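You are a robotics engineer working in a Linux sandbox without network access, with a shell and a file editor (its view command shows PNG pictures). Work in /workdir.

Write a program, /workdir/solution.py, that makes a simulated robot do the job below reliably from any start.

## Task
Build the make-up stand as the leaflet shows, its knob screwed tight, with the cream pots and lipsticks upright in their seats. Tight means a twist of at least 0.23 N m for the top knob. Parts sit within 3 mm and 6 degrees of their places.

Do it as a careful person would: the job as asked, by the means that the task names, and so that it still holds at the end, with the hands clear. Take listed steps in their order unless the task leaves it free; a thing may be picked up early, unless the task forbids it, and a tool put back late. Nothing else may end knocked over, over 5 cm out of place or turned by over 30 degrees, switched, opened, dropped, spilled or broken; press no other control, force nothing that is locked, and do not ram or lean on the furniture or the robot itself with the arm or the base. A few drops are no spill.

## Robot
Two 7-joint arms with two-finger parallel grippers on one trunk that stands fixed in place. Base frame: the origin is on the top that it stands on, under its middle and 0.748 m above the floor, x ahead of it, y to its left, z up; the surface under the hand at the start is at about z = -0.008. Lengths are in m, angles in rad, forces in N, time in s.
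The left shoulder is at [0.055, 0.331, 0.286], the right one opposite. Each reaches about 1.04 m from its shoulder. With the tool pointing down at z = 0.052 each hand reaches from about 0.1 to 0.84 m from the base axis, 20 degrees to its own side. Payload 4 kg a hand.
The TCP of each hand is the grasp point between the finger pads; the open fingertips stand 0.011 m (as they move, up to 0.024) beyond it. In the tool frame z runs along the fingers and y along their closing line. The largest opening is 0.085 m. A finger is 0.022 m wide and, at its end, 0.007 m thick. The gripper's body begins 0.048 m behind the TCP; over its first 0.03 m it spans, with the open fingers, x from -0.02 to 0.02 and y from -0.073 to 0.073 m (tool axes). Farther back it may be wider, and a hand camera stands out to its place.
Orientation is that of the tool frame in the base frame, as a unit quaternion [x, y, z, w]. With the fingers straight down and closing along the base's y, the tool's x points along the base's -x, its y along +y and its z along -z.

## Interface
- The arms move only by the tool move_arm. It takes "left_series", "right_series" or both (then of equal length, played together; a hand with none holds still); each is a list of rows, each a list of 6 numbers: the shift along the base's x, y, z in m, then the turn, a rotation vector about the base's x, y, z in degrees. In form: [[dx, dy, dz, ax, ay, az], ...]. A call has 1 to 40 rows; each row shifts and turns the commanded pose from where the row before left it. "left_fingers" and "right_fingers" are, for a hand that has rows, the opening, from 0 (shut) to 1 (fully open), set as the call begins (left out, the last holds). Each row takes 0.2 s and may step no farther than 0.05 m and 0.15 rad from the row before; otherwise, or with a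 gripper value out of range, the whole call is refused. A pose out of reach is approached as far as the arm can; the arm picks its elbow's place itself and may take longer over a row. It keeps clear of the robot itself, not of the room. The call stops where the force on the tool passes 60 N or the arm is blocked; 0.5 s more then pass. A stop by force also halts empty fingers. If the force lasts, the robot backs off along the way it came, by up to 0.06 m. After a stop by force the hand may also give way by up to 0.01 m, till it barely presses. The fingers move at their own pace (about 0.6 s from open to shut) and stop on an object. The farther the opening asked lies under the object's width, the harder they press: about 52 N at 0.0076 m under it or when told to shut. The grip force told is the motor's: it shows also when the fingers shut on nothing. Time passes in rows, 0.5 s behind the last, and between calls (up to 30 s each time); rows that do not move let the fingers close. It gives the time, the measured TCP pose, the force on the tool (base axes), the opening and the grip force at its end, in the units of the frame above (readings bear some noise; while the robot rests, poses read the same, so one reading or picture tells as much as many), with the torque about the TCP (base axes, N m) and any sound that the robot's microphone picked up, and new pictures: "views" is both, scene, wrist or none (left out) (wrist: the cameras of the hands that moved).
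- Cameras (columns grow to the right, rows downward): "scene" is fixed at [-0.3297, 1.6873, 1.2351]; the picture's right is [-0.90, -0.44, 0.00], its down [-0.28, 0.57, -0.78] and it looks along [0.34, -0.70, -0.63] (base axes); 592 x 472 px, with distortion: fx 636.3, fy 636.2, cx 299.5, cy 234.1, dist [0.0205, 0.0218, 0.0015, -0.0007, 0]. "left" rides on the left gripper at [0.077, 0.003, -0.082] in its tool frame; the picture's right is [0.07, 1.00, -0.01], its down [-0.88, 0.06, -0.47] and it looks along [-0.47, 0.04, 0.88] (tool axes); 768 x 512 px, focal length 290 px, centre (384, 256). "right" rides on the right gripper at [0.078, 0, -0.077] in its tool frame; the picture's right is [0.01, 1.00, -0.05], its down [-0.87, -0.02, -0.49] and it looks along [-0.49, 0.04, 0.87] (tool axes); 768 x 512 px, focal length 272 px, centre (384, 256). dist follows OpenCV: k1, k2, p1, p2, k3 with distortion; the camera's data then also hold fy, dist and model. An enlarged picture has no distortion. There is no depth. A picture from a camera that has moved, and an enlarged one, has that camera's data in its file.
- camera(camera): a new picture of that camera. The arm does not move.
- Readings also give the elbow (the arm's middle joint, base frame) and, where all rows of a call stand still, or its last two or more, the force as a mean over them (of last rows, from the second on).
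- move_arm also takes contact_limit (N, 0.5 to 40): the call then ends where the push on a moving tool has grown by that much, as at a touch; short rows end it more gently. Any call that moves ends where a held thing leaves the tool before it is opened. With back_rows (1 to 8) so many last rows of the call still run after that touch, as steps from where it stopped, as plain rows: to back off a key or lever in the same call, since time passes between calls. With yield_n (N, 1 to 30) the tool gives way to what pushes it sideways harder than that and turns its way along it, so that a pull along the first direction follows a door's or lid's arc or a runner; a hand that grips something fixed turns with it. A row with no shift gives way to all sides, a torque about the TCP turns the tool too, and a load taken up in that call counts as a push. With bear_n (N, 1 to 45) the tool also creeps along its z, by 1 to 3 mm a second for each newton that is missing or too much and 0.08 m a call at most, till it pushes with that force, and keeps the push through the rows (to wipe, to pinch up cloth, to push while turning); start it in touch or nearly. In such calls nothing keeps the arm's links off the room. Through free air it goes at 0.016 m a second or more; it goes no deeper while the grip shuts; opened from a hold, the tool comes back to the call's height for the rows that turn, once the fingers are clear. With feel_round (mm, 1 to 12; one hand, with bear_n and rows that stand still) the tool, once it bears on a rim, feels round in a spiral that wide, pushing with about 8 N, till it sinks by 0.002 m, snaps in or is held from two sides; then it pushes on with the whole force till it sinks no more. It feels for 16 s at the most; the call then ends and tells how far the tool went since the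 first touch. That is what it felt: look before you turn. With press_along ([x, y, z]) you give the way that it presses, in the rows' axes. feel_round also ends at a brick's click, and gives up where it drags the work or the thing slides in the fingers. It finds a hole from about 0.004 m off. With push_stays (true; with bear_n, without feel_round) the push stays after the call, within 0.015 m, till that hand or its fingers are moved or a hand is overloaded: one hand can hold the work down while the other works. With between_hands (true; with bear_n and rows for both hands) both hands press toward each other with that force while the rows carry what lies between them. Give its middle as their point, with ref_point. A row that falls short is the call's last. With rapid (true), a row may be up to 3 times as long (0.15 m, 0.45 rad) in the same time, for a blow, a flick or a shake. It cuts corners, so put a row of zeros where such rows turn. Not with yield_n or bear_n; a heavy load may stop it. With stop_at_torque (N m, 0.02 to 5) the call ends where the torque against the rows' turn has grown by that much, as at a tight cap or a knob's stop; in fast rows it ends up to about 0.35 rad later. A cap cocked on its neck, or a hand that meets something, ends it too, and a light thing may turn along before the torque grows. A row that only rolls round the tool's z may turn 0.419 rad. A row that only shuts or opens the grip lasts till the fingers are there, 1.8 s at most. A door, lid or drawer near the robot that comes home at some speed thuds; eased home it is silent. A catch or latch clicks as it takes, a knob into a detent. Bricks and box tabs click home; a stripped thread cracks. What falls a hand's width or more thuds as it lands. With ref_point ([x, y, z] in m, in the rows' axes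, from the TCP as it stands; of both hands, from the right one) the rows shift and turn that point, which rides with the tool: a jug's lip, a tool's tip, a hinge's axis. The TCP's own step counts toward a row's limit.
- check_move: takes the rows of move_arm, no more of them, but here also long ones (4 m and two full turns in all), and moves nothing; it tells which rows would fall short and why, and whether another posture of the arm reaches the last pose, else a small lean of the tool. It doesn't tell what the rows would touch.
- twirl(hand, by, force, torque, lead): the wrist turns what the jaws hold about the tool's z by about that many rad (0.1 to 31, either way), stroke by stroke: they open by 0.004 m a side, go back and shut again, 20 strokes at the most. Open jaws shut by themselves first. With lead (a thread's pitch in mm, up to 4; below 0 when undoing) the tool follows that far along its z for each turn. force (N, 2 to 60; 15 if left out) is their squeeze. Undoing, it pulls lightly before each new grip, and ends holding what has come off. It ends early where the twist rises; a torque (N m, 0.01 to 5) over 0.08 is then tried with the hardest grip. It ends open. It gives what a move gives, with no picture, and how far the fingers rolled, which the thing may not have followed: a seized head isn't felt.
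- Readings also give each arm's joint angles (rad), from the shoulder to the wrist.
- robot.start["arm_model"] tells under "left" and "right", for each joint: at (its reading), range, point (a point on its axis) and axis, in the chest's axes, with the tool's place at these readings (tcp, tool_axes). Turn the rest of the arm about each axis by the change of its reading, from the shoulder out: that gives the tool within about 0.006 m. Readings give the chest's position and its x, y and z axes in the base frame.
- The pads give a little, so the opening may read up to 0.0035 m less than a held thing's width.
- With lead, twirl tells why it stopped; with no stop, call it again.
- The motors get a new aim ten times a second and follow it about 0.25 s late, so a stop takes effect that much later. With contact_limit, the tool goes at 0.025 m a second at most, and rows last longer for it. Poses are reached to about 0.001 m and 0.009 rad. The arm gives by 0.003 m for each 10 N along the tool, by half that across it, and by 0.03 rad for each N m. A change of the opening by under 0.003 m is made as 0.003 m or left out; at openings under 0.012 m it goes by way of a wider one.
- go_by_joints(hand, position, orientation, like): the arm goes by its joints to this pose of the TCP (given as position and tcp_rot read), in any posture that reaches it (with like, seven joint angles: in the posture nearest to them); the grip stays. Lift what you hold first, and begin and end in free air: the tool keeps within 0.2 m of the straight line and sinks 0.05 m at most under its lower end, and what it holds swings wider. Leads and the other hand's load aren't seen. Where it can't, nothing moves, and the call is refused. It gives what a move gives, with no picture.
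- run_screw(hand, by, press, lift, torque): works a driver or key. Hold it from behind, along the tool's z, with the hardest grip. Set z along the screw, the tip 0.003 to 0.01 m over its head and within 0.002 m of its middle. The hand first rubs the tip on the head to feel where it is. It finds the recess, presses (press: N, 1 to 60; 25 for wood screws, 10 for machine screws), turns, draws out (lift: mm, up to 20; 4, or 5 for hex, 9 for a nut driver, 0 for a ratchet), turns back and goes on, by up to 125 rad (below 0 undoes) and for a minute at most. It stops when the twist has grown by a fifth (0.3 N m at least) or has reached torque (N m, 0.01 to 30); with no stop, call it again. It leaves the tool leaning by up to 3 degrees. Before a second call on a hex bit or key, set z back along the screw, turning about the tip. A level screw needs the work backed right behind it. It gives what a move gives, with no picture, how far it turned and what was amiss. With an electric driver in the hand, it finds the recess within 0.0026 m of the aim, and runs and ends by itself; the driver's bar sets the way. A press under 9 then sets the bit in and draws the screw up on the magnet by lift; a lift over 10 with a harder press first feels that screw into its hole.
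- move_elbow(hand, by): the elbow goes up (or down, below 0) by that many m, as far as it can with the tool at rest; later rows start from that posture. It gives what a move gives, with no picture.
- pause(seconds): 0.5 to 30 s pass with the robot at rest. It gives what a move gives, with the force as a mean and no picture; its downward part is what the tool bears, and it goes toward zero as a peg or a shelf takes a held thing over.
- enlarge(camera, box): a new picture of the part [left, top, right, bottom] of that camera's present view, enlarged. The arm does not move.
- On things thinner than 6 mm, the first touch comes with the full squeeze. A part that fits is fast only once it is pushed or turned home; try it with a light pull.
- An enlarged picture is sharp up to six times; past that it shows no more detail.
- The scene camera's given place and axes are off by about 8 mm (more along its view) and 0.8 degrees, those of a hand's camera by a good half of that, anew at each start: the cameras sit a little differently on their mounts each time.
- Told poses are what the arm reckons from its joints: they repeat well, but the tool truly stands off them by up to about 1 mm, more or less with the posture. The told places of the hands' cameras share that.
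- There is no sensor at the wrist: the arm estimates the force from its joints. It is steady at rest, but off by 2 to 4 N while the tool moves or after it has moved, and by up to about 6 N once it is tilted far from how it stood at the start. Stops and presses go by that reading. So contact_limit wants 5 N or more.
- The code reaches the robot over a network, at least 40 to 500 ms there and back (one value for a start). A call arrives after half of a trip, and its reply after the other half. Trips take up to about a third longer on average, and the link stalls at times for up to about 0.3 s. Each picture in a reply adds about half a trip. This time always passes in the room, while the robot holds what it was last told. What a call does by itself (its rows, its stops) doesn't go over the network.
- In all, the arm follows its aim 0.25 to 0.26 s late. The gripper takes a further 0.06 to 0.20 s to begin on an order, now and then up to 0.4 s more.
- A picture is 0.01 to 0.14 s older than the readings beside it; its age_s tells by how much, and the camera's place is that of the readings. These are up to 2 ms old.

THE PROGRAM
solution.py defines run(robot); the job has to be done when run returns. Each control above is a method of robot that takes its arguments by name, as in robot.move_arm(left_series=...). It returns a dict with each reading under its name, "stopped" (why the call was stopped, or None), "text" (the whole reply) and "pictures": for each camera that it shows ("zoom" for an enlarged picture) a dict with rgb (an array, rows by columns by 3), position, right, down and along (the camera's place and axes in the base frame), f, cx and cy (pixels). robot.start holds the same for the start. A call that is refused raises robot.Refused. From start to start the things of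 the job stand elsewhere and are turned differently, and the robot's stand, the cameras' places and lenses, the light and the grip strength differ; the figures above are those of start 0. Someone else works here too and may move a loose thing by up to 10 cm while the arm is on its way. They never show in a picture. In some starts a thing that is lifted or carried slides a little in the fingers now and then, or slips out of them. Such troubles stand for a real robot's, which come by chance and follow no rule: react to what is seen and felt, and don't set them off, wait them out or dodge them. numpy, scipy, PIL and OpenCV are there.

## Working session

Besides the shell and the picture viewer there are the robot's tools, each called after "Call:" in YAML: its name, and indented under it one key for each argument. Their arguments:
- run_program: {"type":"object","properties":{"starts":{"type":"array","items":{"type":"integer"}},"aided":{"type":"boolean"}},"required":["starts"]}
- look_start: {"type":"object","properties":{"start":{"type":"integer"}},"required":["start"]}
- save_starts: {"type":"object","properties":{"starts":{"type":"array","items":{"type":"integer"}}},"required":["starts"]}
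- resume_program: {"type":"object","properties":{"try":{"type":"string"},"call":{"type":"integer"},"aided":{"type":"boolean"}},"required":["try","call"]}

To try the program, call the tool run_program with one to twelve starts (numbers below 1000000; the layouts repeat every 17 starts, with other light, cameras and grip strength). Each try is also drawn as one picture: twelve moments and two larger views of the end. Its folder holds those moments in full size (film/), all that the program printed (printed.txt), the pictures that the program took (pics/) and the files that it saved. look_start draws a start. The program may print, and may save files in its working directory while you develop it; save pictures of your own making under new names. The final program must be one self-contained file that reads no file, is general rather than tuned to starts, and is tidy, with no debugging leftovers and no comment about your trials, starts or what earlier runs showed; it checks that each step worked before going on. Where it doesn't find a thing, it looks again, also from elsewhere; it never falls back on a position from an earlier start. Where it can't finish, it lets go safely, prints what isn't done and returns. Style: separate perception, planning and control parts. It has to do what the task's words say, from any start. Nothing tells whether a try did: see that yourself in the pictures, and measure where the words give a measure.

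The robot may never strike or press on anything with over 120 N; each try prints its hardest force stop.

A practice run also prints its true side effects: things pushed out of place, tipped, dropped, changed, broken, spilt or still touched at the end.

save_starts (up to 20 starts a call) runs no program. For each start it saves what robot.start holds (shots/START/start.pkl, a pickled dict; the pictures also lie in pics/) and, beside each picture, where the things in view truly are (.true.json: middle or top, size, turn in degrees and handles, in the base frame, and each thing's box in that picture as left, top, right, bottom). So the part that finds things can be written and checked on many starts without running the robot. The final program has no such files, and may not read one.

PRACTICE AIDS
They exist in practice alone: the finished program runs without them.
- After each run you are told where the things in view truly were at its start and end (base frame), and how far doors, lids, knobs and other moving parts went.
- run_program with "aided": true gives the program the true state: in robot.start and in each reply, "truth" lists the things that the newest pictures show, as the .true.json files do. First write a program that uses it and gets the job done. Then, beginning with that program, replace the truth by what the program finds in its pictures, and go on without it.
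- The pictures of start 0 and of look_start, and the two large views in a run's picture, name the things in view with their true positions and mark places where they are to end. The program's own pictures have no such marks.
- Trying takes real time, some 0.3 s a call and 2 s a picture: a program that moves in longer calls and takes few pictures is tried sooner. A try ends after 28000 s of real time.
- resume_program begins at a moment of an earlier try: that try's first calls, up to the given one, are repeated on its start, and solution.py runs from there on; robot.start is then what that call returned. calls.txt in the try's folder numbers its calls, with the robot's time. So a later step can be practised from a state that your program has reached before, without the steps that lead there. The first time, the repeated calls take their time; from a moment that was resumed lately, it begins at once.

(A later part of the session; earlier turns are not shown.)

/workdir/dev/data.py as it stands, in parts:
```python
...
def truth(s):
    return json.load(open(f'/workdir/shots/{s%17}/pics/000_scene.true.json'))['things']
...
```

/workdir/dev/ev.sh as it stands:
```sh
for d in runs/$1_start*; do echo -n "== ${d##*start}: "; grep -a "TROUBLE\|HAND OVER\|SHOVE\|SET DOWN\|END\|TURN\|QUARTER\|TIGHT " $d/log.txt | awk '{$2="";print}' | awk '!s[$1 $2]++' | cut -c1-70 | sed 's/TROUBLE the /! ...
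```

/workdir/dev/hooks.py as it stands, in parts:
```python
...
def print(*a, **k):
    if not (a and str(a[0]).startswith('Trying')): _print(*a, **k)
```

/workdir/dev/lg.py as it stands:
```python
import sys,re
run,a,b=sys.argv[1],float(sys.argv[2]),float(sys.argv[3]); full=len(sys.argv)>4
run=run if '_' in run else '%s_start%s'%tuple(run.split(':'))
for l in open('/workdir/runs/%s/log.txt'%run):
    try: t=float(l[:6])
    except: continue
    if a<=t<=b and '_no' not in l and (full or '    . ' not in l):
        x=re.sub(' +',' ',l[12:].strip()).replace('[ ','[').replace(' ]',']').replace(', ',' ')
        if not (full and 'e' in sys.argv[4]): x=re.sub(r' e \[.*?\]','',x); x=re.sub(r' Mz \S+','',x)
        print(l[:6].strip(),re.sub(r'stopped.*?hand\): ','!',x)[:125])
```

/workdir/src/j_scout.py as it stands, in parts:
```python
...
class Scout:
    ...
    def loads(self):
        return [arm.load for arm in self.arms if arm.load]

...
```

Call:
run_program:
  starts: [85,68,93,74,77,81,84]
  aided: true

```text
start 85: the program ran to its end; ended at 2353 s after 1143 calls; force stops 0; side effects: mu short1 on the floor; picture: runs/045_start85/film.png
truly, at the start (base frame, m): stand foot middle [0.258, 0.445, 0.075], turned 0.0 degrees; large tier middle [0.441, 0.755, 0.007], turned -90.0 degrees; small tier middle [0.427, 0.136, 0.007], turned -77.0 degrees; square sleeve middle [0.501, 0.382, 0.029], turned -155.0 degrees; long divider middle [0.217, 0.785, 0.018], turned 39.0 degrees; long divider middle [0.239, 0.757, 0.018], turned 39.0 degrees; long divider middle [0.262, 0.729, 0.018], turned 39.0 degrees; long divider middle [0.285, 0.701, 0.018], turned 39.0 degrees; short divider middle [0.214, 0.273, 0.014], turned 28.0 degrees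; short divider middle [0.231, 0.241, 0.014], turned 28.0 degrees; short divider middle [0.247, 0.209, 0.014], turned 28.0 degrees; short divider middle [0.264, 0.177, 0.014], turned 28.0 degrees; cream pot middle [0.193, 0.078, 0.011], turned -130.0 degrees; lipstick middle [0.129, 0.453, 0.028], turned 154.0 degrees; cream pot middle [0.101, 0.532, 0.011], turned 108.0 degrees; lipstick middle [0.129, 0.273, 0.028], turned -145.0 degrees
truly, at the end (base frame, m): stand foot middle [0.258, 0.445, 0.075], turned 178.0 degrees; large tier middle [0.258, 0.445, 0.025], turned 2.0 degrees; small tier middle [0.258, 0.445, 0.13], turned -92.0 degrees; square sleeve middle [0.258, 0.445, 0.078], turned -2.0 degrees; long divider middle [0.261, 0.389, 0.035], turned 92.0 degrees; long divider middle [0.314, 0.447, 0.035], turned 2.0 degrees; long divider middle [0.202, 0.442, 0.035], turned -178.0 degrees; long divider middle [0.255, 0.501, 0.035], turned 92.0 degrees; short divider middle [0.302, 0.443, 0.136], turned -2.0 degrees; short divider middle [0.257, 0.403, 0.136], turned 87.0 degrees; short divider middle [0.216, 0.447, 0.136], turned -2.0 degrees; cream pot middle [0.301, 0.406, 0.033], turned -176.0 degrees; lipstick middle [0.129, 0.453, 0.028], turned 154.0 degrees; cream pot middle [0.219, 0.401, 0.033], turned -46.0 degrees; lipstick middle [0.129, 0.273, 0.028], turned -145.0 degrees; cream pot middle [0.297, 0.488, 0.033], turned 124.0 degrees
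Not done: 1 x short divider, 1 x knob, 4 x lipstick, tightening the knob
t 2352 cpu 322 rss 440

start 68: the program ran to its end; ended at 1735 s after 1004 calls; force stops 0; side effects: none; picture: runs/045_start68/film.png
truly, at the start (base frame, m): stand foot middle [0.258, 0.445, 0.075], turned 0.0 degrees; large tier middle [0.442, 0.755, 0.007], turned -90.0 degrees; small tier middle [0.427, 0.135, 0.007], turned -77.0 degrees; square sleeve middle [0.501, 0.382, 0.029], turned -155.0 degrees; long divider middle [0.217, 0.785, 0.018], turned 39.0 degrees; long divider middle [0.24, 0.757, 0.018], turned 39.0 degrees; long divider middle [0.262, 0.729, 0.018], turned 39.0 degrees; long divider middle [0.285, 0.701, 0.018], turned 39.0 degrees; short divider middle [0.214, 0.273, 0.014], turned 28.0 degrees; short divider middle [0.231, 0.241, 0.014], turned 28.0 degrees; short divider middle [0.247, 0.209, 0.014], turned 28.0 degrees; short divider middle [0.264, 0.177, 0.014], turned 28.0 degrees; cream pot middle [0.193, 0.078, 0.011], turned -130.0 degrees; lipstick middle [0.129, 0.453, 0.028], turned 154.0 degrees; cream pot middle [0.101, 0.532, 0.011], turned 108.0 degrees; lipstick middle [0.129, 0.273, 0.028], turned -145.0 degrees
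truly, at the end (base frame, m): large tier middle [0.265, 0.446, 0.025], turned -96.0 degrees; small tier middle [0.265, 0.446, 0.13], turned -95.0 degrees; square sleeve middle [0.265, 0.446, 0.078], turned -5.0 degrees; long divider middle [0.21, 0.451, 0.035], turned 174.0 degrees; long divider middle [0.32, 0.44, 0.035], turned -6.0 degrees; long divider middle [0.27, 0.502, 0.035], turned 84.0 degrees; long divider middle [0.26, 0.391, 0.035], turned 84.0 degrees; short divider middle [0.261, 0.404, 0.136], turned 85.0 degrees; short divider middle [0.308, 0.442, 0.136], turned -5.0 degrees; short divider middle [0.268, 0.488, 0.136], turned 85.0 degrees; short divider middle [0.223, 0.449, 0.136], turned -5.0 degrees; cream pot middle [0.219, 0.41, 0.033], turned 83.0 degrees; lipstick middle [0.234, 0.482, 0.155], turned 162.0 degrees; cream pot middle [0.227, 0.492, 0.033], turned 132.0 degrees; lipstick middle [0.301, 0.476, 0.155], turned -87.0 degrees; cream pot middle [0.302, 0.401, 0.033], turned -23.0 degrees
t 1720 cpu 190 rss 412

start 93: the program ran to its end; ended at 1850 s after 1248 calls; force stops 0; side effects: none; picture: runs/045_start93/film.png
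truly, at the start (base frame, m): stand foot middle [0.412, 0.388, 0.073], turned 119.0 degrees; large tier middle [0.527, 0.75, 0.008], turned -86.0 degrees; small tier middle [0.454, 0.146, 0.008], turned -120.0 degrees; square sleeve middle [0.358, 0.521, 0.029], turned 101.0 degrees; long divider middle [0.279, 0.837, 0.018], turned 33.0 degrees; long divider middle [0.297, 0.808, 0.018], turned 33.0 degrees; long divider middle [0.316, 0.78, 0.018], turned 33.0 degrees; long divider middle [0.334, 0.751, 0.018], turned 33.0 degrees; short divider middle [0.175, 0.226, 0.014], turned 27.0 degrees; short divider middle [0.19, 0.196, 0.014], turned 27.0 degrees; short divider middle [0.206, 0.165, 0.014], turned 27.0 degrees; short divider middle [0.221, 0.135, 0.014], turned 27.0 degrees; cream pot middle [0.183, 0.527, 0.012], turned -38.0 degrees; lipstick middle [0.154, 0.409, 0.028], turned 19.0 degrees; cream pot middle [0.261, 0.322, 0.012], turned -106.0 degrees; lipstick middle [0.21, 0.477, 0.028], turned -4.0 degrees
truly, at the end (base frame, m): large tier middle [0.418, 0.392, 0.025], turned -160.0 degrees; small tier middle [0.418, 0.392, 0.124], turned -69.0 degrees; square sleeve middle [0.419, 0.391, 0.075], turned 112.0 degrees; long divider middle [0.369, 0.374, 0.034], turned 20.0 degrees; long divider middle [0.4, 0.441, 0.034], turned -70.0 degrees; long divider middle [0.437, 0.342, 0.034], turned -70.0 degrees; long divider middle [0.467, 0.41, 0.034], turned 20.0 degrees; short divider middle [0.403, 0.429, 0.13], turned 111.0 degrees; short divider middle [0.433, 0.355, 0.13], turned -69.0 degrees; short divider middle [0.381, 0.377, 0.13], turned 21.0 degrees; short divider middle [0.456, 0.407, 0.13], turned 21.0 degrees; cream pot middle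 [0.368, 0.415, 0.032], turned 23.0 degrees; lipstick middle [0.459, 0.374, 0.148], turned -67.0 degrees; cream pot middle [0.467, 0.368, 0.032], turned -50.0 degrees; lipstick middle [0.378, 0.409, 0.148], turned -34.0 degrees; cream pot middle [0.394, 0.342, 0.032], turned 52.0 degrees
t 1837 cpu 268 rss 412

start 74: the program ran to its end; ended at 1643 s after 1049 calls; force stops 0; side effects: none; picture: runs/045_start74/film.png
truly, at the start (base frame, m): stand foot middle [0.313, -0.161, 0.077], turned 120.0 degrees; large tier middle [0.69, -0.314, 0.009], turned -52.0 degrees; small tier middle [0.278, 0.145, 0.009], turned -128.0 degrees; square sleeve middle [0.327, -0.37, 0.031], turned 80.0 degrees; long divider middle [0.097, 0.058, 0.02], turned 46.0 degrees; long divider middle [0.124, 0.034, 0.02], turned 48.0 degrees; long divider middle [0.153, 0.014, 0.02], turned 47.0 degrees; long divider middle [0.431, -0.355, 0.02], turned 9.0 degrees; short divider middle [0.171, -0.02, 0.016], turned 47.0 degrees; short divider middle [0.441, -0.389, 0.016], turned 8.0 degrees; short divider middle [0.446, -0.425, 0.016], turned 8.0 degrees; short divider middle [0.448, -0.461, 0.016], turned 10.0 degrees; cream pot middle [0.517, -0.194, 0.013], turned -176.0 degrees; lipstick middle [0.194, -0.21, 0.03], turned 110.0 degrees; cream pot middle [0.356, -0.009, 0.013], turned 158.0 degrees; lipstick middle [0.526, -0.133, 0.03], turned -29.0 degrees
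truly, at the end (base frame, m): large tier middle [0.319, -0.162, 0.027], turned 26.0 degrees; small tier middle [0.319, -0.162, 0.131], turned -154.0 degrees; long divider middle [0.27, -0.187, 0.037], turned 26.0 degrees; long divider middle [0.369, -0.138, 0.037], turned 26.0 degrees; long divider middle [0.344, -0.212, 0.037], turned -64.0 degrees; long divider middle [0.295, -0.113, 0.037], turned 116.0 degrees; short divider middle [0.3, -0.123, 0.137], turned 116.0 degrees; short divider middle [0.337, -0.199, 0.137], turned -64.0 degrees; short divider middle [0.357, -0.143, 0.137], turned 26.0 degrees; short divider middle [0.28, -0.18, 0.137], turned 26.0 degrees; cream pot middle [0.301, -0.218, 0.035], turned -143.0 degrees; lipstick middle [0.333, -0.118, 0.156], turned 142.0 degrees; cream pot middle [0.264, -0.144, 0.035], turned 128.0 degrees; lipstick middle [0.274, -0.147, 0.156], turned -34.0 degrees; cream pot middle [0.374, -0.181, 0.035], turned -57.0 degrees; lipstick middle [0.363, -0.177, 0.156], turned -57.0 degrees
t 1627 cpu 183 rss 392

start 77: the program ran to its end; ended at 1509 s after 969 calls; force stops 0; side effects: none; picture: runs/045_start77/film.png
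truly, at the start (base frame, m): stand foot middle [0.33, 0.121, 0.068], turned -58.0 degrees; large tier middle [0.477, 0.322, 0.004], turned -96.0 degrees; small tier middle [0.369, -0.307, 0.004], turned -66.0 degrees; square sleeve middle [0.136, -0.216, 0.025], turned 114.0 degrees; long divider middle [0.219, -0.236, 0.015], turned -7.0 degrees; long divider middle [0.315, 0.349, 0.015], turned 2.0 degrees; long divider middle [0.3, 0.314, 0.014], turned 2.0 degrees; long divider middle [0.199, -0.335, 0.015], turned -7.0 degrees; short divider middle [0.311, 0.382, 0.011], turned 1.0 degrees; short divider middle [0.214, -0.269, 0.011], turned -8.0 degrees; short divider middle [0.209, -0.303, 0.011], turned -8.0 degrees; short divider middle [0.324, 0.281, 0.011], turned 1.0 degrees; cream pot middle [0.135, -0.124, 0.008], turned -33.0 degrees; lipstick middle [0.267, -0.079, 0.024], turned 69.0 degrees; cream pot middle [0.415, -0.082, 0.008], turned -11.0 degrees; lipstick middle [0.191, 0.176, 0.024], turned -2.0 degrees
truly, at the end (base frame, m): large tier middle [0.332, 0.118, 0.021], turned -151.0 degrees; small tier middle [0.332, 0.118, 0.12], turned -61.0 degrees; square sleeve middle [0.332, 0.118, 0.07], turned 29.0 degrees; long divider middle [0.307, 0.164, 0.03], turned 119.0 degrees; long divider middle [0.287, 0.092, 0.03], turned -151.0 degrees; long divider middle [0.377, 0.143, 0.03], turned 29.0 degrees; long divider middle [0.358, 0.073, 0.03], turned -61.0 degrees; short divider middle [0.367, 0.137, 0.125], turned 29.0 degrees; short divider middle [0.351, 0.083, 0.125], turned -61.0 degrees; short divider middle [0.297, 0.099, 0.125], turned -151.0 degrees; short divider middle [0.313, 0.152, 0.125], turned -61.0 degrees; cream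 pot middle [0.28, 0.134, 0.029], turned 48.0 degrees; lipstick middle [0.375, 0.105, 0.143], turned 73.0 degrees; cream pot middle [0.347, 0.171, 0.029], turned -4.0 degrees; lipstick middle [0.344, 0.16, 0.143], turned 3.0 degrees; cream pot middle [0.317, 0.066, 0.029], turned 118.0 degrees
t 1494 cpu 132 rss 383

start 81: the program ran to its end; ended at 1464 s after 909 calls; force stops 0; side effects: none; picture: runs/045_start81/film.png
truly, at the start (base frame, m): stand foot middle [0.358, -0.029, 0.082], turned 15.0 degrees; large tier middle [0.456, 0.356, 0.009], turned -83.0 degrees; small tier middle [0.387, -0.25, 0.009], turned -74.0 degrees; square sleeve middle [0.501, -0.096, 0.033], turned 119.0 degrees; long divider middle [0.211, 0.426, 0.02], turned -5.0 degrees; long divider middle [0.207, 0.388, 0.02], turned -5.0 degrees; long divider middle [0.204, 0.349, 0.02], turned -5.0 degrees; long divider middle [0.201, 0.311, 0.02], turned -5.0 degrees; short divider middle [0.211, -0.116, 0.016], turned 6.0 degrees; short divider middle [0.215, -0.154, 0.016], turned 6.0 degrees; short divider middle [0.216, -0.194, 0.016], turned 6.0 degrees; short divider middle [0.223, -0.231, 0.016], turned 6.0 degrees; cream pot middle [0.321, 0.175, 0.013], turned 58.0 degrees; lipstick middle [0.201, 0.023, 0.031], turned -28.0 degrees; cream pot middle [0.218, 0.231, 0.013], turned 106.0 degrees; lipstick middle [0.212, 0.065, 0.031], turned -76.0 degrees
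truly, at the end (base frame, m): large tier middle [0.359, -0.03, 0.028], turned -78.0 degrees; small tier middle [0.36, -0.03, 0.141], turned -78.0 degrees; square sleeve middle [0.36, -0.031, 0.084], turned -168.0 degrees; long divider middle [0.346, 0.027, 0.039], turned 102.0 degrees; long divider middle [0.372, -0.089, 0.039], turned -78.0 degrees; long divider middle [0.301, -0.043, 0.039], turned -168.0 degrees; long divider middle [0.417, -0.018, 0.039], turned -168.0 degrees; short divider middle [0.315, -0.04, 0.147], turned 11.0 degrees; short divider middle [0.369, -0.076, 0.147], turned 102.0 degrees; short divider middle [0.35, 0.015, 0.147], turned 102.0 degrees; short divider middle [0.405, -0.021, 0.147], turned 12.0 degrees; cream pot middle [0.393, 0.023, 0.037], turned 30.0 degrees; lipstick middle [0.317, -0.003, 0.168], turned -2.0 degrees; cream pot middle [0.412, -0.064, 0.037], turned 17.0 degrees; lipstick middle [0.388, 0.011, 0.168], turned -79.0 degrees; cream pot middle [0.305, 0.004, 0.037], turned 121.0 degrees
t 1449 cpu 137 rss 373

start 84: the program ran to its end; ended at 2110 s after 1076 calls; force stops 0; side effects: none; picture: runs/045_start84/film.png
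truly, at the start (base frame, m): stand foot middle [0.333, 0.455, 0.075], turned 88.0 degrees; large tier middle [0.508, 0.11, 0.008], turned -89.0 degrees; small tier middle [0.56, 0.718, 0.008], turned -81.0 degrees; square sleeve middle [0.462, 0.368, 0.03], turned -148.0 degrees; long divider middle [0.304, 0.238, 0.016], turned -8.0 degrees; long divider middle [0.362, 0.755, 0.019], turned -35.0 degrees; long divider middle [0.342, 0.726, 0.019], turned -35.0 degrees; long divider middle [0.325, 0.695, 0.019], turned -34.0 degrees; short divider middle [0.31, 0.272, 0.01], turned -8.0 degrees; short divider middle [0.382, 0.784, 0.015], turned -35.0 degrees; short divider middle [0.3, 0.203, 0.01], turned -8.0 degrees; short divider middle [0.296, 0.169, 0.012], turned -9.0 degrees; cream pot middle [0.479, 0.533, 0.012], turned 26.0 degrees; lipstick middle [0.447, 0.476, 0.028], turned 54.0 degrees; cream pot middle [0.185, 0.557, 0.012], turned -136.0 degrees; lipstick middle [0.088, 0.186, 0.028], turned 11.0 degrees
truly, at the end (base frame, m): large tier middle [0.338, 0.455, 0.025], turned 83.0 degrees; small tier middle [0.339, 0.455, 0.128], turned -98.0 degrees; square sleeve middle [0.339, 0.455, 0.077], turned 82.0 degrees; long divider middle [0.284, 0.462, 0.035], turned 173.0 degrees; long divider middle [0.391, 0.448, 0.035], turned 173.0 degrees; long divider middle [0.345, 0.509, 0.035], turned 83.0 degrees; long divider middle [0.332, 0.402, 0.035], turned 83.0 degrees; short divider middle [0.38, 0.449, 0.134], turned -8.0 degrees; short divider middle [0.298, 0.46, 0.134], turned 172.0 degrees; short divider middle [0.345, 0.497, 0.134], turned 82.0 degrees; short divider middle [0.334, 0.414, 0.134], turned -98.0 degrees; cream pot middle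 [0.373, 0.41, 0.033], turned 12.0 degrees; lipstick middle [0.311, 0.492, 0.153], turned 82.0 degrees; cream pot middle [0.383, 0.49, 0.033], turned -119.0 degrees; lipstick middle [0.367, 0.418, 0.153], turned 0.0 degrees; cream pot middle [0.293, 0.42, 0.033], turned -165.0 degrees
t 2089 cpu 190 rss 385
```

```bash
cd /workdir; bash dev/ev.sh 045 | cut -c1-900; grep -n "DROPPING" runs/045_start85/log.txt | cut -c1-200
```

```text
== 68: 280 SET DOWN left pot;377 !long divider slip;386 QUARTER [0 0 0 0];457 !long divider slip;467 QUARTER [1. 0. 0. 0.];547 !fingers did not get hold of the long divider;575 HAND OVER left;653 SHOVE left long divider;676 TURN left 90;711 QUARTER [3. 2. 2. 2.];741 HAND OVER left;1096 !short divider slip;1270 HAND OVER right;1555 TIGHT [0.14 0.11 0.18 0.28 0.37 0.39 0.38 0.36];1720 END True;
== 74: 350 !long divider slip;359 QUARTER [0 0 0 0];427 !long divider slip;435 QUARTER [1. 0. 0. 0.];497 HAND OVER right;511 !long divider is not to be seen in the hand that sho;514 SET DOWN right long divider;561 HAND OVER left;593 !long divider slip;601 QUARTER [2. 1. 0. 1.];633 HAND OVER right;713 HAND OVER right;974 !short divider slip;1121 !short divider needs another grip than it seemed to;1163 HAND OVER right;1193 SET DOWN left short divider;1503 TIGHT [0.07 0.02 0.08 0.105 0.135 0.375 0.355 0.425];1626 END True;
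== 77: 271 !long divider slip;278 QUARTER [0 0 0 0];350 !long divider slip;357 QUARTER [1. 0.97 0. 0. ];439 HAND OVER right;501 SHOVE left long divider;545 HAND OVER left;837 !short divider slip;1001 HAND OVER right;1361 TIGHT [0.075 0.225 0.065 0.085 0.39 0.41 0.35 0.52 ];1493 END True;
== 81: 260 !long divider slip;266 QUARTER [0 0 0 0];351 !long divider slip;359 QUARTER [1. 0. 0. 0.];433 HAND OVER left;497 TURN right 90;531 QUARTER [3. 2. 2. 2.];561 HAND OVER left;650 !pot is no longer where it was;885 !short divider slip;1027 HAND OVER left;1313 TIGHT [0.26 0.36 0.24 0.27 0.56 0.67];1449 END True;
== 84: 283 SET DOWN left lipstick;403 !long divider slip;412 QUARTER [0 0 0 0];515 !long divider slip;524 QUARTER [1. 0. 0. 0.];584 TURN left 90;624 QUARTER [2. 1. 0. 1.];635 !a long divider is no longer where it was;677 HAND OVER left;747 TURN left 90;793 QUARTER [3. 2. 2. 2.];817 !a long divider is no longer where it was;864 HAND OVER left;947 !a sleeve is no longer where it was;1167 SET DOWN right sleeve;1319 !short divider slip;1508 !short divider needs another grip than it seemed to;1541 HAND OVER left;1569 SET DOWN right short divider;1903 TIGHT [0.12 0.08 0.09 0.31 0.25 0.37 0.35 0.5 ];2089 END True;
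== 85: 308 SET DOWN left pot;430 !long divider slip;441 QUARTER [0 0 0 0];531 !long divider slip;544 QUARTER [1. 0. 0. 0.];622 SHOVE left long divider;675 HAND OVER left;765 SHOVE left long divider;801 SHOVE left long divider;832 TURN left 90;871 QUARTER [3. 2. 2. 2.];889 !long divider needs another grip than it seemed to;921 HAND OVER left;1156 TURN left 90;1197 QUARTER [7. 6. 6. 6.];1374 !short divider slip;1435 !short divider slip;1706 !no hand has room to move the short divider;1748 !no hand has room to move the short divider;1790 !no hand has room to move the short divider;1832 !no hand has room to move the short divider;1877 !no hand has room to move the short divider;1922 !no hand has room to move the short divider;1979 !no hand has room to move the short divider;2023 !no hand has room to move the short divider;2064 !no hand has room to move the short divider;2130 !no hand has roo
== 93: 253 SET DOWN left lipstick;327 !long divider slip;334 QUARTER [0 0 0 0];401 !long divider slip;407 QUARTER [1. 0. 0. 0.];474 !long divider is no longer where it was;512 HAND OVER left;596 SHOVE left long divider;614 TURN left -90;647 QUARTER [3. 2. 2. 2.];665 HAND OVER left;865 TURN left 90;898 QUARTER [7. 6. 6. 6.];1044 !short divider slip;1209 !no hand has room to move the short divider;1249 !no hand has room to move the short divider;1287 !no hand has room to move the short divider;1353 !no hand has room to move the short divider;1385 !no hand has room to move the short divider;1418 !no hand has room to move the short divider;1451 !no hand has room to move the short divider;1485 !no hand has room to move the short divider;1714 TIGHT [0.26 0.55 0.6 ];1836 END True;
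198: 428.9 153.1 DROPPING long divider [0.33  0.548 0.218]
258: 529.4 161.5 DROPPING long divider [0.255 0.675 0.219]
739:1433.8 232.7 DROPPING short divider [0.22  0.438 0.23 ]
```

```bash
cd /workdir; python dev/lg.py 045:85 1340 1760 | grep -v "search\|no route" | cut -c1-220 | head -40; echo ----; python dev/lg.py 045:93 1030 1560 | grep -v "search\|no route" | cut -c1-200 | head -60
```

```text
1344.6 FIT 118 held small tier q 0.86 w 0.80 n 820 [-0.4 0.4 0.8 -0.5 0.4 -0.2]
1344.6 DOWN small tier 0 0 off [-1.1 0.6 -0.5 -0.3 0.4 -0.7]
1348.6 FIT 119 left small tier q 0.87 w 0.78 n 1025 [-1.1 0.9 -0.5 0. 0.1 -1.4]
1348.6 LEFT small tier off [-1.1 0.9 -0.5 0. 0.1 -1.4]
1348.6 PICK left short divider [0.23 0.238 0.012] cost 1.9 lean 30
1363.6 FIT 120 find short divider q 0.87 w 0.09 n 417 [0.5 3.2 1.7 2.8 0.8 -0.2]
1366.9 FIT 121 find short divider q 0.92 w 0.91 n 180 [-1. -0.3 0. -0.1 -0. -0.1]
1374.3 TROUBLE the short divider slipped out of the fingers
1386.3 FIT 122 stand small tier q 0.94 w 0.92 n 1298 [-1.3 0.3 -0.6 -0.1 -0.1 -1.4]
1386.3 FIT 123 stand post q 0.99 w 0.97 n 121 [-0.2 0.1 -0. 0. 0. -0.1]
1398.8 found short divider [0.231 0.241 0.018] yaw -153 tilt 1.6 [np.float64(0.94)]
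1398.8 PICK left short divider [0.231 0.241 0.018] cost 2.3 lean 20
1417.3 FIT 124 find short divider q 0.86 w 0.10 n 430 [-0.2 -0.2 -5.1 -0.9 -0.7 -0.3]
1420.6 FIT 125 find short divider q 0.90 w 0.55 n 192 [-0.8 -0.2 -0. -0. -0. -0.1]
1427.6 INSERT left short divider 14
1433.8 DROPPING short divider [0.22 0.438 0.23]
1435.6 TROUBLE the short divider slipped out of the fingers
1447.5 FIT 126 stand small tier q 0.93 w 0.92 n 1304 [0.4 -0.1 0.2 -0. -0.1 -1.2]
1447.5 FIT 127 stand post q 0.98 w 0.97 n 121 [-0.2 0.2 -0. 0. 0. -0.2]
1495.0 found short divider [0.252 0.522 0.033] yaw 109 tilt 69.7 [np.float64(0.75)]
1495.0 PICK left short divider [0.212 0.276 0.012] cost 2.1 lean 30
1512.0 FIT 128 find short divider q 0.93 w 0.19 n 413 [1.8 -2.5 1.9 -4.1 -1.8 -0.2]
1515.2 FIT 129 find short divider q 0.95 w 0.91 n 181 [-0.6 -0.2 -0.1 -0.1 -0.1 0.1]
1522.5 INSERT left short divider 12
1529.5 FIT 130 held short divider q 0.99 w 0.99 n 98 [-0.5 0.5 0.1 0.2 -0.1 -0.4]
1529.5 FIT 131 stand small tier q 0.92 w 0.76 n 1041 [-0.1 -0.1 0.1 -0. 0.1 -1.]
1536.2 FIT 132 held short divider q 0.98 w 0.98 n 51 [0.1 0.1 -0. -0.1 0. -0.1]
1536.2 DOWN short divider 0 0 off [-0.2 0.2 -0. 0. 0.4 -0.4]
1544.3 FIT 133 left short divider q 0.93 w 0.17 n 420 [0.5 -0.1 0.1 0.7 -0.1 -0.1]
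1544.3 LEFT short divider off [0.5 0.1 0.1 0.7 -0.1 -0.1]
1544.3 PICK left short divider [0.264 0.175 0.014] cost 2.1 lean 20
1558.2 FIT 134 find short divider q 0.88 w 0.12 n 427 [-0.6 1.9 -1.3 6.3 2.8 -0.1]
1562.1 FIT 135 find short divider q 0.94 w 0.55 n 192 [-0.7 -0.6 -0. -0.1 -0.1 -0.1]
1569.3 INSERT left short divider 14
1577.7 FIT 136 held short divider q 0.96 w 0.95 n 100 [0.3 -0.2 -0. -0.2 0. -0.4]
1577.7 FIT 137 stand small tier q 0.82 w 0.74 n 1113 [0.1 -0.1 0.1 -0.1 0. 0.2]
1583.9 FIT 138 held short divider q 0.90 w 0.89 n 95 [-0. 0.4 0. 0.2 -0. -0.]
1583.9 DOWN short divider 0 0 off [1. 0.4 25.1 0.1 -0.4 0.]
1589.5 FIT 139 held short divider q 0.80 w 0.51 n 20 [-0.2 -0.6 0. 0.2 -0. 0.1]
1589.5 DOWN short divider 0 0 off [-0.4 -0.1 -0.6 0.2 0.1 0.1]
----
1031.4 FIT 125 find short divider q 0.88 w 0.56 n 184 [-0.9 -0.5 -0. 0.1 0. -0.2]
1035.9 INSERT left short divider 13
1041.2 DROPPING short divider [0.447 0.409 0.304]
1044.3 TROUBLE the short divider slipped out of the fingers
1052.3 FIT 126 stand small tier q 0.88 w 0.78 n 1243 [-0.1 -0. -0.1 -0. -0.2 -0.1]
1052.3 FIT 127 stand post q 0.86 w 0.71 n 105 [0.7 -0.3 0. 0. 0. -0.1]
1107.3 found short divider [0.456 0.394 0.133] yaw -151 tilt 44.9 [np.float64(0.87)]
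1107.3 PICK left short divider [0.175 0.226 0.014] cost 2.4 lean 40
1119.0 FIT 128 find short divider q 0.91 w 0.45 n 387 [-0.5 -0.1 -0.8 0.5 -0.5 -0.1]
1120.9 FIT 129 find short divider q 0.97 w 0.96 n 156 [-0.3 -0.5 0.1 -0.1 -0. 0.3]
1125.3 INSERT left short divider 14
1131.4 FIT 130 held short divider q 1.00 w 1.00 n 91 [-0.3 0.1 -0. 0. -0.1 -0.1]
1131.4 FIT 131 stand small tier q 0.94 w 0.87 n 860 [-0.5 0.3 -0.3 0.1 -0. 0.1]
1135.2 FIT 132 held short divider q 1.00 w 0.99 n 37 [-0.1 0.1 -0. -0.1 0.1 0.2]
1135.2 DOWN short divider 0 0 off [0.5 -0.5 0.5 0.1 0.1 0.2]
1139.5 FIT 133 left short divider q 0.92 w 0.76 n 362 [0.2 0.4 0.4 0.1 -0.3 -0.1]
1139.5 LEFT short divider off [0.2 0.4 0.4 0.1 -0.3 -0.1]
1139.5 PICK left short divider [0.206 0.165 0.014] cost 2.5 lean 30
1149.2 FIT 134 find short divider q 0.90 w 0.54 n 401 [-0.3 -0. 0.3 1.1 0.4 -0.4]
1151.2 FIT 135 find short divider q 0.98 w 0.97 n 172 [-0.4 -0.3 0.1 -0.1 -0. 0.2]
1155.7 INSERT left short divider 15
1161.2 FIT 136 held short divider q 1.00 w 1.00 n 91 [-0.2 -0.3 0. -0.1 -0.1 0.4]
1161.2 FIT 137 stand small tier q 0.93 w 0.88 n 875 [-0.3 -0.2 0.4 -0. -0. -0.]
1165.3 FIT 138 held short divider q 1.00 w 1.00 n 17 [0.1 -0.3 0. -0.3 -0.2 0.2]
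1165.3 DOWN short divider 0 0 off [0.1 -0.2 0.1 -0.5 -0.5 0.5]
1169.7 FIT 139 left short divider q 0.94 w 0.65 n 376 [0.2 0.5 -0. -0.4 -0.1 -0.]
1169.7 LEFT short divider off [0.3 0.4 -0. -0.4 -0.1 -0.]
1209.0 TROUBLE no hand has room to move the short divider
1249.1 TROUBLE no hand has room to move the short divider
1287.1 TROUBLE no hand has room to move the short divider
1287.1 PICK left short divider [0.19 0.194 0.013] cost 4.0 lean 40
1296.4 FIT 140 find short divider q 0.95 w 0.53 n 389 [-0.5 1.8 1.3 3.5 2.4 -0.3]
1298.2 FIT 141 find short divider q 0.96 w 0.67 n 156 [-0.8 -0.5 0.1 -0.1 -0. 0.3]
1302.8 INSERT left short divider 12
1310.0 FIT 142 held short divider q 0.98 w 0.97 n 90 [-0. -0.3 -0. 0. 0. 0.8]
1310.0 FIT 143 stand small tier q 0.90 w 0.83 n 861 [0.5 0.4 -0.3 0. 0. -0.1]
1313.8 FIT 144 held short divider q 0.98 w 0.95 n 44 [0.2 -0.1 -0. 0. -0. 0.1]
1313.8 DOWN short divider 0 0 off [0.2 0.5 0.2 -0.1 -0.3 0.]
1318.7 FIT 145 left short divider q 0.96 w 0.66 n 384 [0.5 0.5 -0.2 0.3 -0.2 0.1]
1318.7 LEFT short divider off [0.6 0.6 -0.2 0.3 -0.2 0.1]
1353.1 TROUBLE no hand has room to move the short divider
1385.2 TROUBLE no hand has room to move the short divider
1418.9 TROUBLE no hand has room to move the short divider
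1451.3 TROUBLE no hand has room to move the short divider
1485.4 TROUBLE no hand has room to move the short divider
1485.4 PICK left short divider [0.456 0.394 0.133] cost 4.4 lean 20
1495.2 FIT 146 find short divider q 0.94 w 0.52 n 527 [-1.6 -1.1 0. 0.4 2.4 0.6]
1498.1 FIT 147 find short divider q 0.96 w 0.88 n 237 [-0.2 -0.5 0. 0.2 0.2 0.3]
1502.6 INSERT left short divider 13
1507.7 FIT 148 held short divider q 1.00 w 1.00 n 90 [-0.2 -0.8 0. 0.2 0.1 0.2]
1507.7 FIT 149 stand small tier q 0.89 w 0.85 n 783 [-0.4 -0.5 -0. -0. -0. 0.3]
1511.4 FIT 150 held short divider q 1.00 w 1.00 n 50 [0.4 -0.1 -0. 0.2 0.1 0.2]
1511.4 DOWN short divider 0 0 off [0.8 0.7 0.6 0.4 0.3 0.1]
1516.7 FIT 151 left short divider q 0.92 w 0.79 n 443 [0.2 0.5 0.3 -0.1 0.1 0.]
1516.7 LEFT short divider off [0.2 0.5 0.3 -0.1 0.1 0.]
1516.7 PICK left knob [0.252 0.635 0.008] cost 0.5 lean 10
1522.7 FIT 152 find knob q 0.95 w 0.93 n 157 [0.2 -0.6 0.3 0.1 0.1 -1.1]
1523.9 FIT 153 find knob q 0.93 w 0.93 n 166 [0.1 -0.2 0.2 0. 0. 1.6]
1528.9 INSERT left knob 16
1534.0 FIT 154 held knob q 0.84 w 0.73 n 133 [0.1 0.8 0.3 0.1 -0.1 -0.]
```

```bash
cd /workdir; python dev/lg.py 045:85 2060 2400 | grep -v "search\|no route\|FIT" | cut -c1-220 | head -20; ls runs/045_start85 | head -40; ls runs/045_start85/film; tail -1 runs/045_start85/truth.jsonl | cut -c1-200; python - <<'E'
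import json
for l in open('/workdir/runs/045_start85/truth.jsonl'):
    d=json.loads(l); t=d[0] if isinstance(d,list) else d.get('t')
    if t>1400 and t<1520: print(l[:100])
E
```

```text
2064.7 TROUBLE no hand has room to move the short divider
2130.2 TROUBLE no hand has room to move the short divider
2178.9 TROUBLE no hand has room to move the short divider
2231.1 TROUBLE no hand has room to move the short divider
2283.4 TROUBLE no hand has room to move the short divider
2342.0 TROUBLE no hand has room to move the short divider
2352.5 END False
calls.txt
end.pkl
film
film.png
log.txt
o
pics
printed.txt
scene.pkl
solution.py
trouble1.pkl
trouble10.pkl
trouble11.pkl
trouble12.pkl
trouble13.pkl
trouble14.pkl
trouble15.pkl
trouble16.pkl
trouble17.pkl
trouble18.pkl
trouble19.pkl
trouble2.pkl
trouble3.pkl
trouble4.pkl
trouble5.pkl
trouble6.pkl
trouble7.pkl
trouble8.pkl
trouble9.pkl
truth.jsonl
00_0s.png
01_49s.png
02_97s.png
03_192s.png
04_364s.png
05_564s.png
06_815s.png
07_1007s.png
08_1248s.png
09_1621s.png
10_1995s.png
11_2353s.png
[2342.0, [{"name": "stand foot", "centre": [0.258, 0.445, 0.075], "size": [0.15, 0.15, 0.167], "yaw": 178.0, "tilt": 0, "foot_top_z": [-0.008, 0.159]}, {"name": "large tier", "centre": [0.258, 0.445, 
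[1411.2, [{"name": "stand foot", "centre": [0.258, 0.445, 0.075], "size": [0.15, 0.15, 0.167], "yaw"
[1440.7, [{"name": "stand foot", "centre": [0.258, 0.445, 0.075], "size": [0.15, 0.15, 0.167], "yaw"
[1447.5, [{"name": "stand foot", "centre": [0.258, 0.445, 0.075], "size": [0.15, 0.15, 0.167], "yaw"
[1454.8, [{"name": "stand foot", "centre": [0.258, 0.445, 0.075], "size": [0.15, 0.15, 0.167], "yaw"
[1460.4, [{"name": "stand foot", "centre": [0.258, 0.445, 0.075], "size": [0.15, 0.15, 0.167], "yaw"
[1465.0, [{"name": "stand foot", "centre": [0.258, 0.445, 0.075], "size": [0.15, 0.15, 0.167], "yaw"
[1478.5, [{"name": "stand foot", "centre": [0.258, 0.445, 0.075], "size": [0.15, 0.15, 0.167], "yaw"
[1486.0, [{"name": "stand foot", "centre": [0.258, 0.445, 0.075], "size": [0.15, 0.15, 0.167], "yaw"
[1495.0, [{"name": "stand foot", "centre": [0.258, 0.445, 0.075], "size": [0.15, 0.15, 0.167], "yaw"
[1506.2, [{"name": "stand foot", "centre": [0.258, 0.445, 0.075], "size": [0.15, 0.15, 0.167], "yaw"
```

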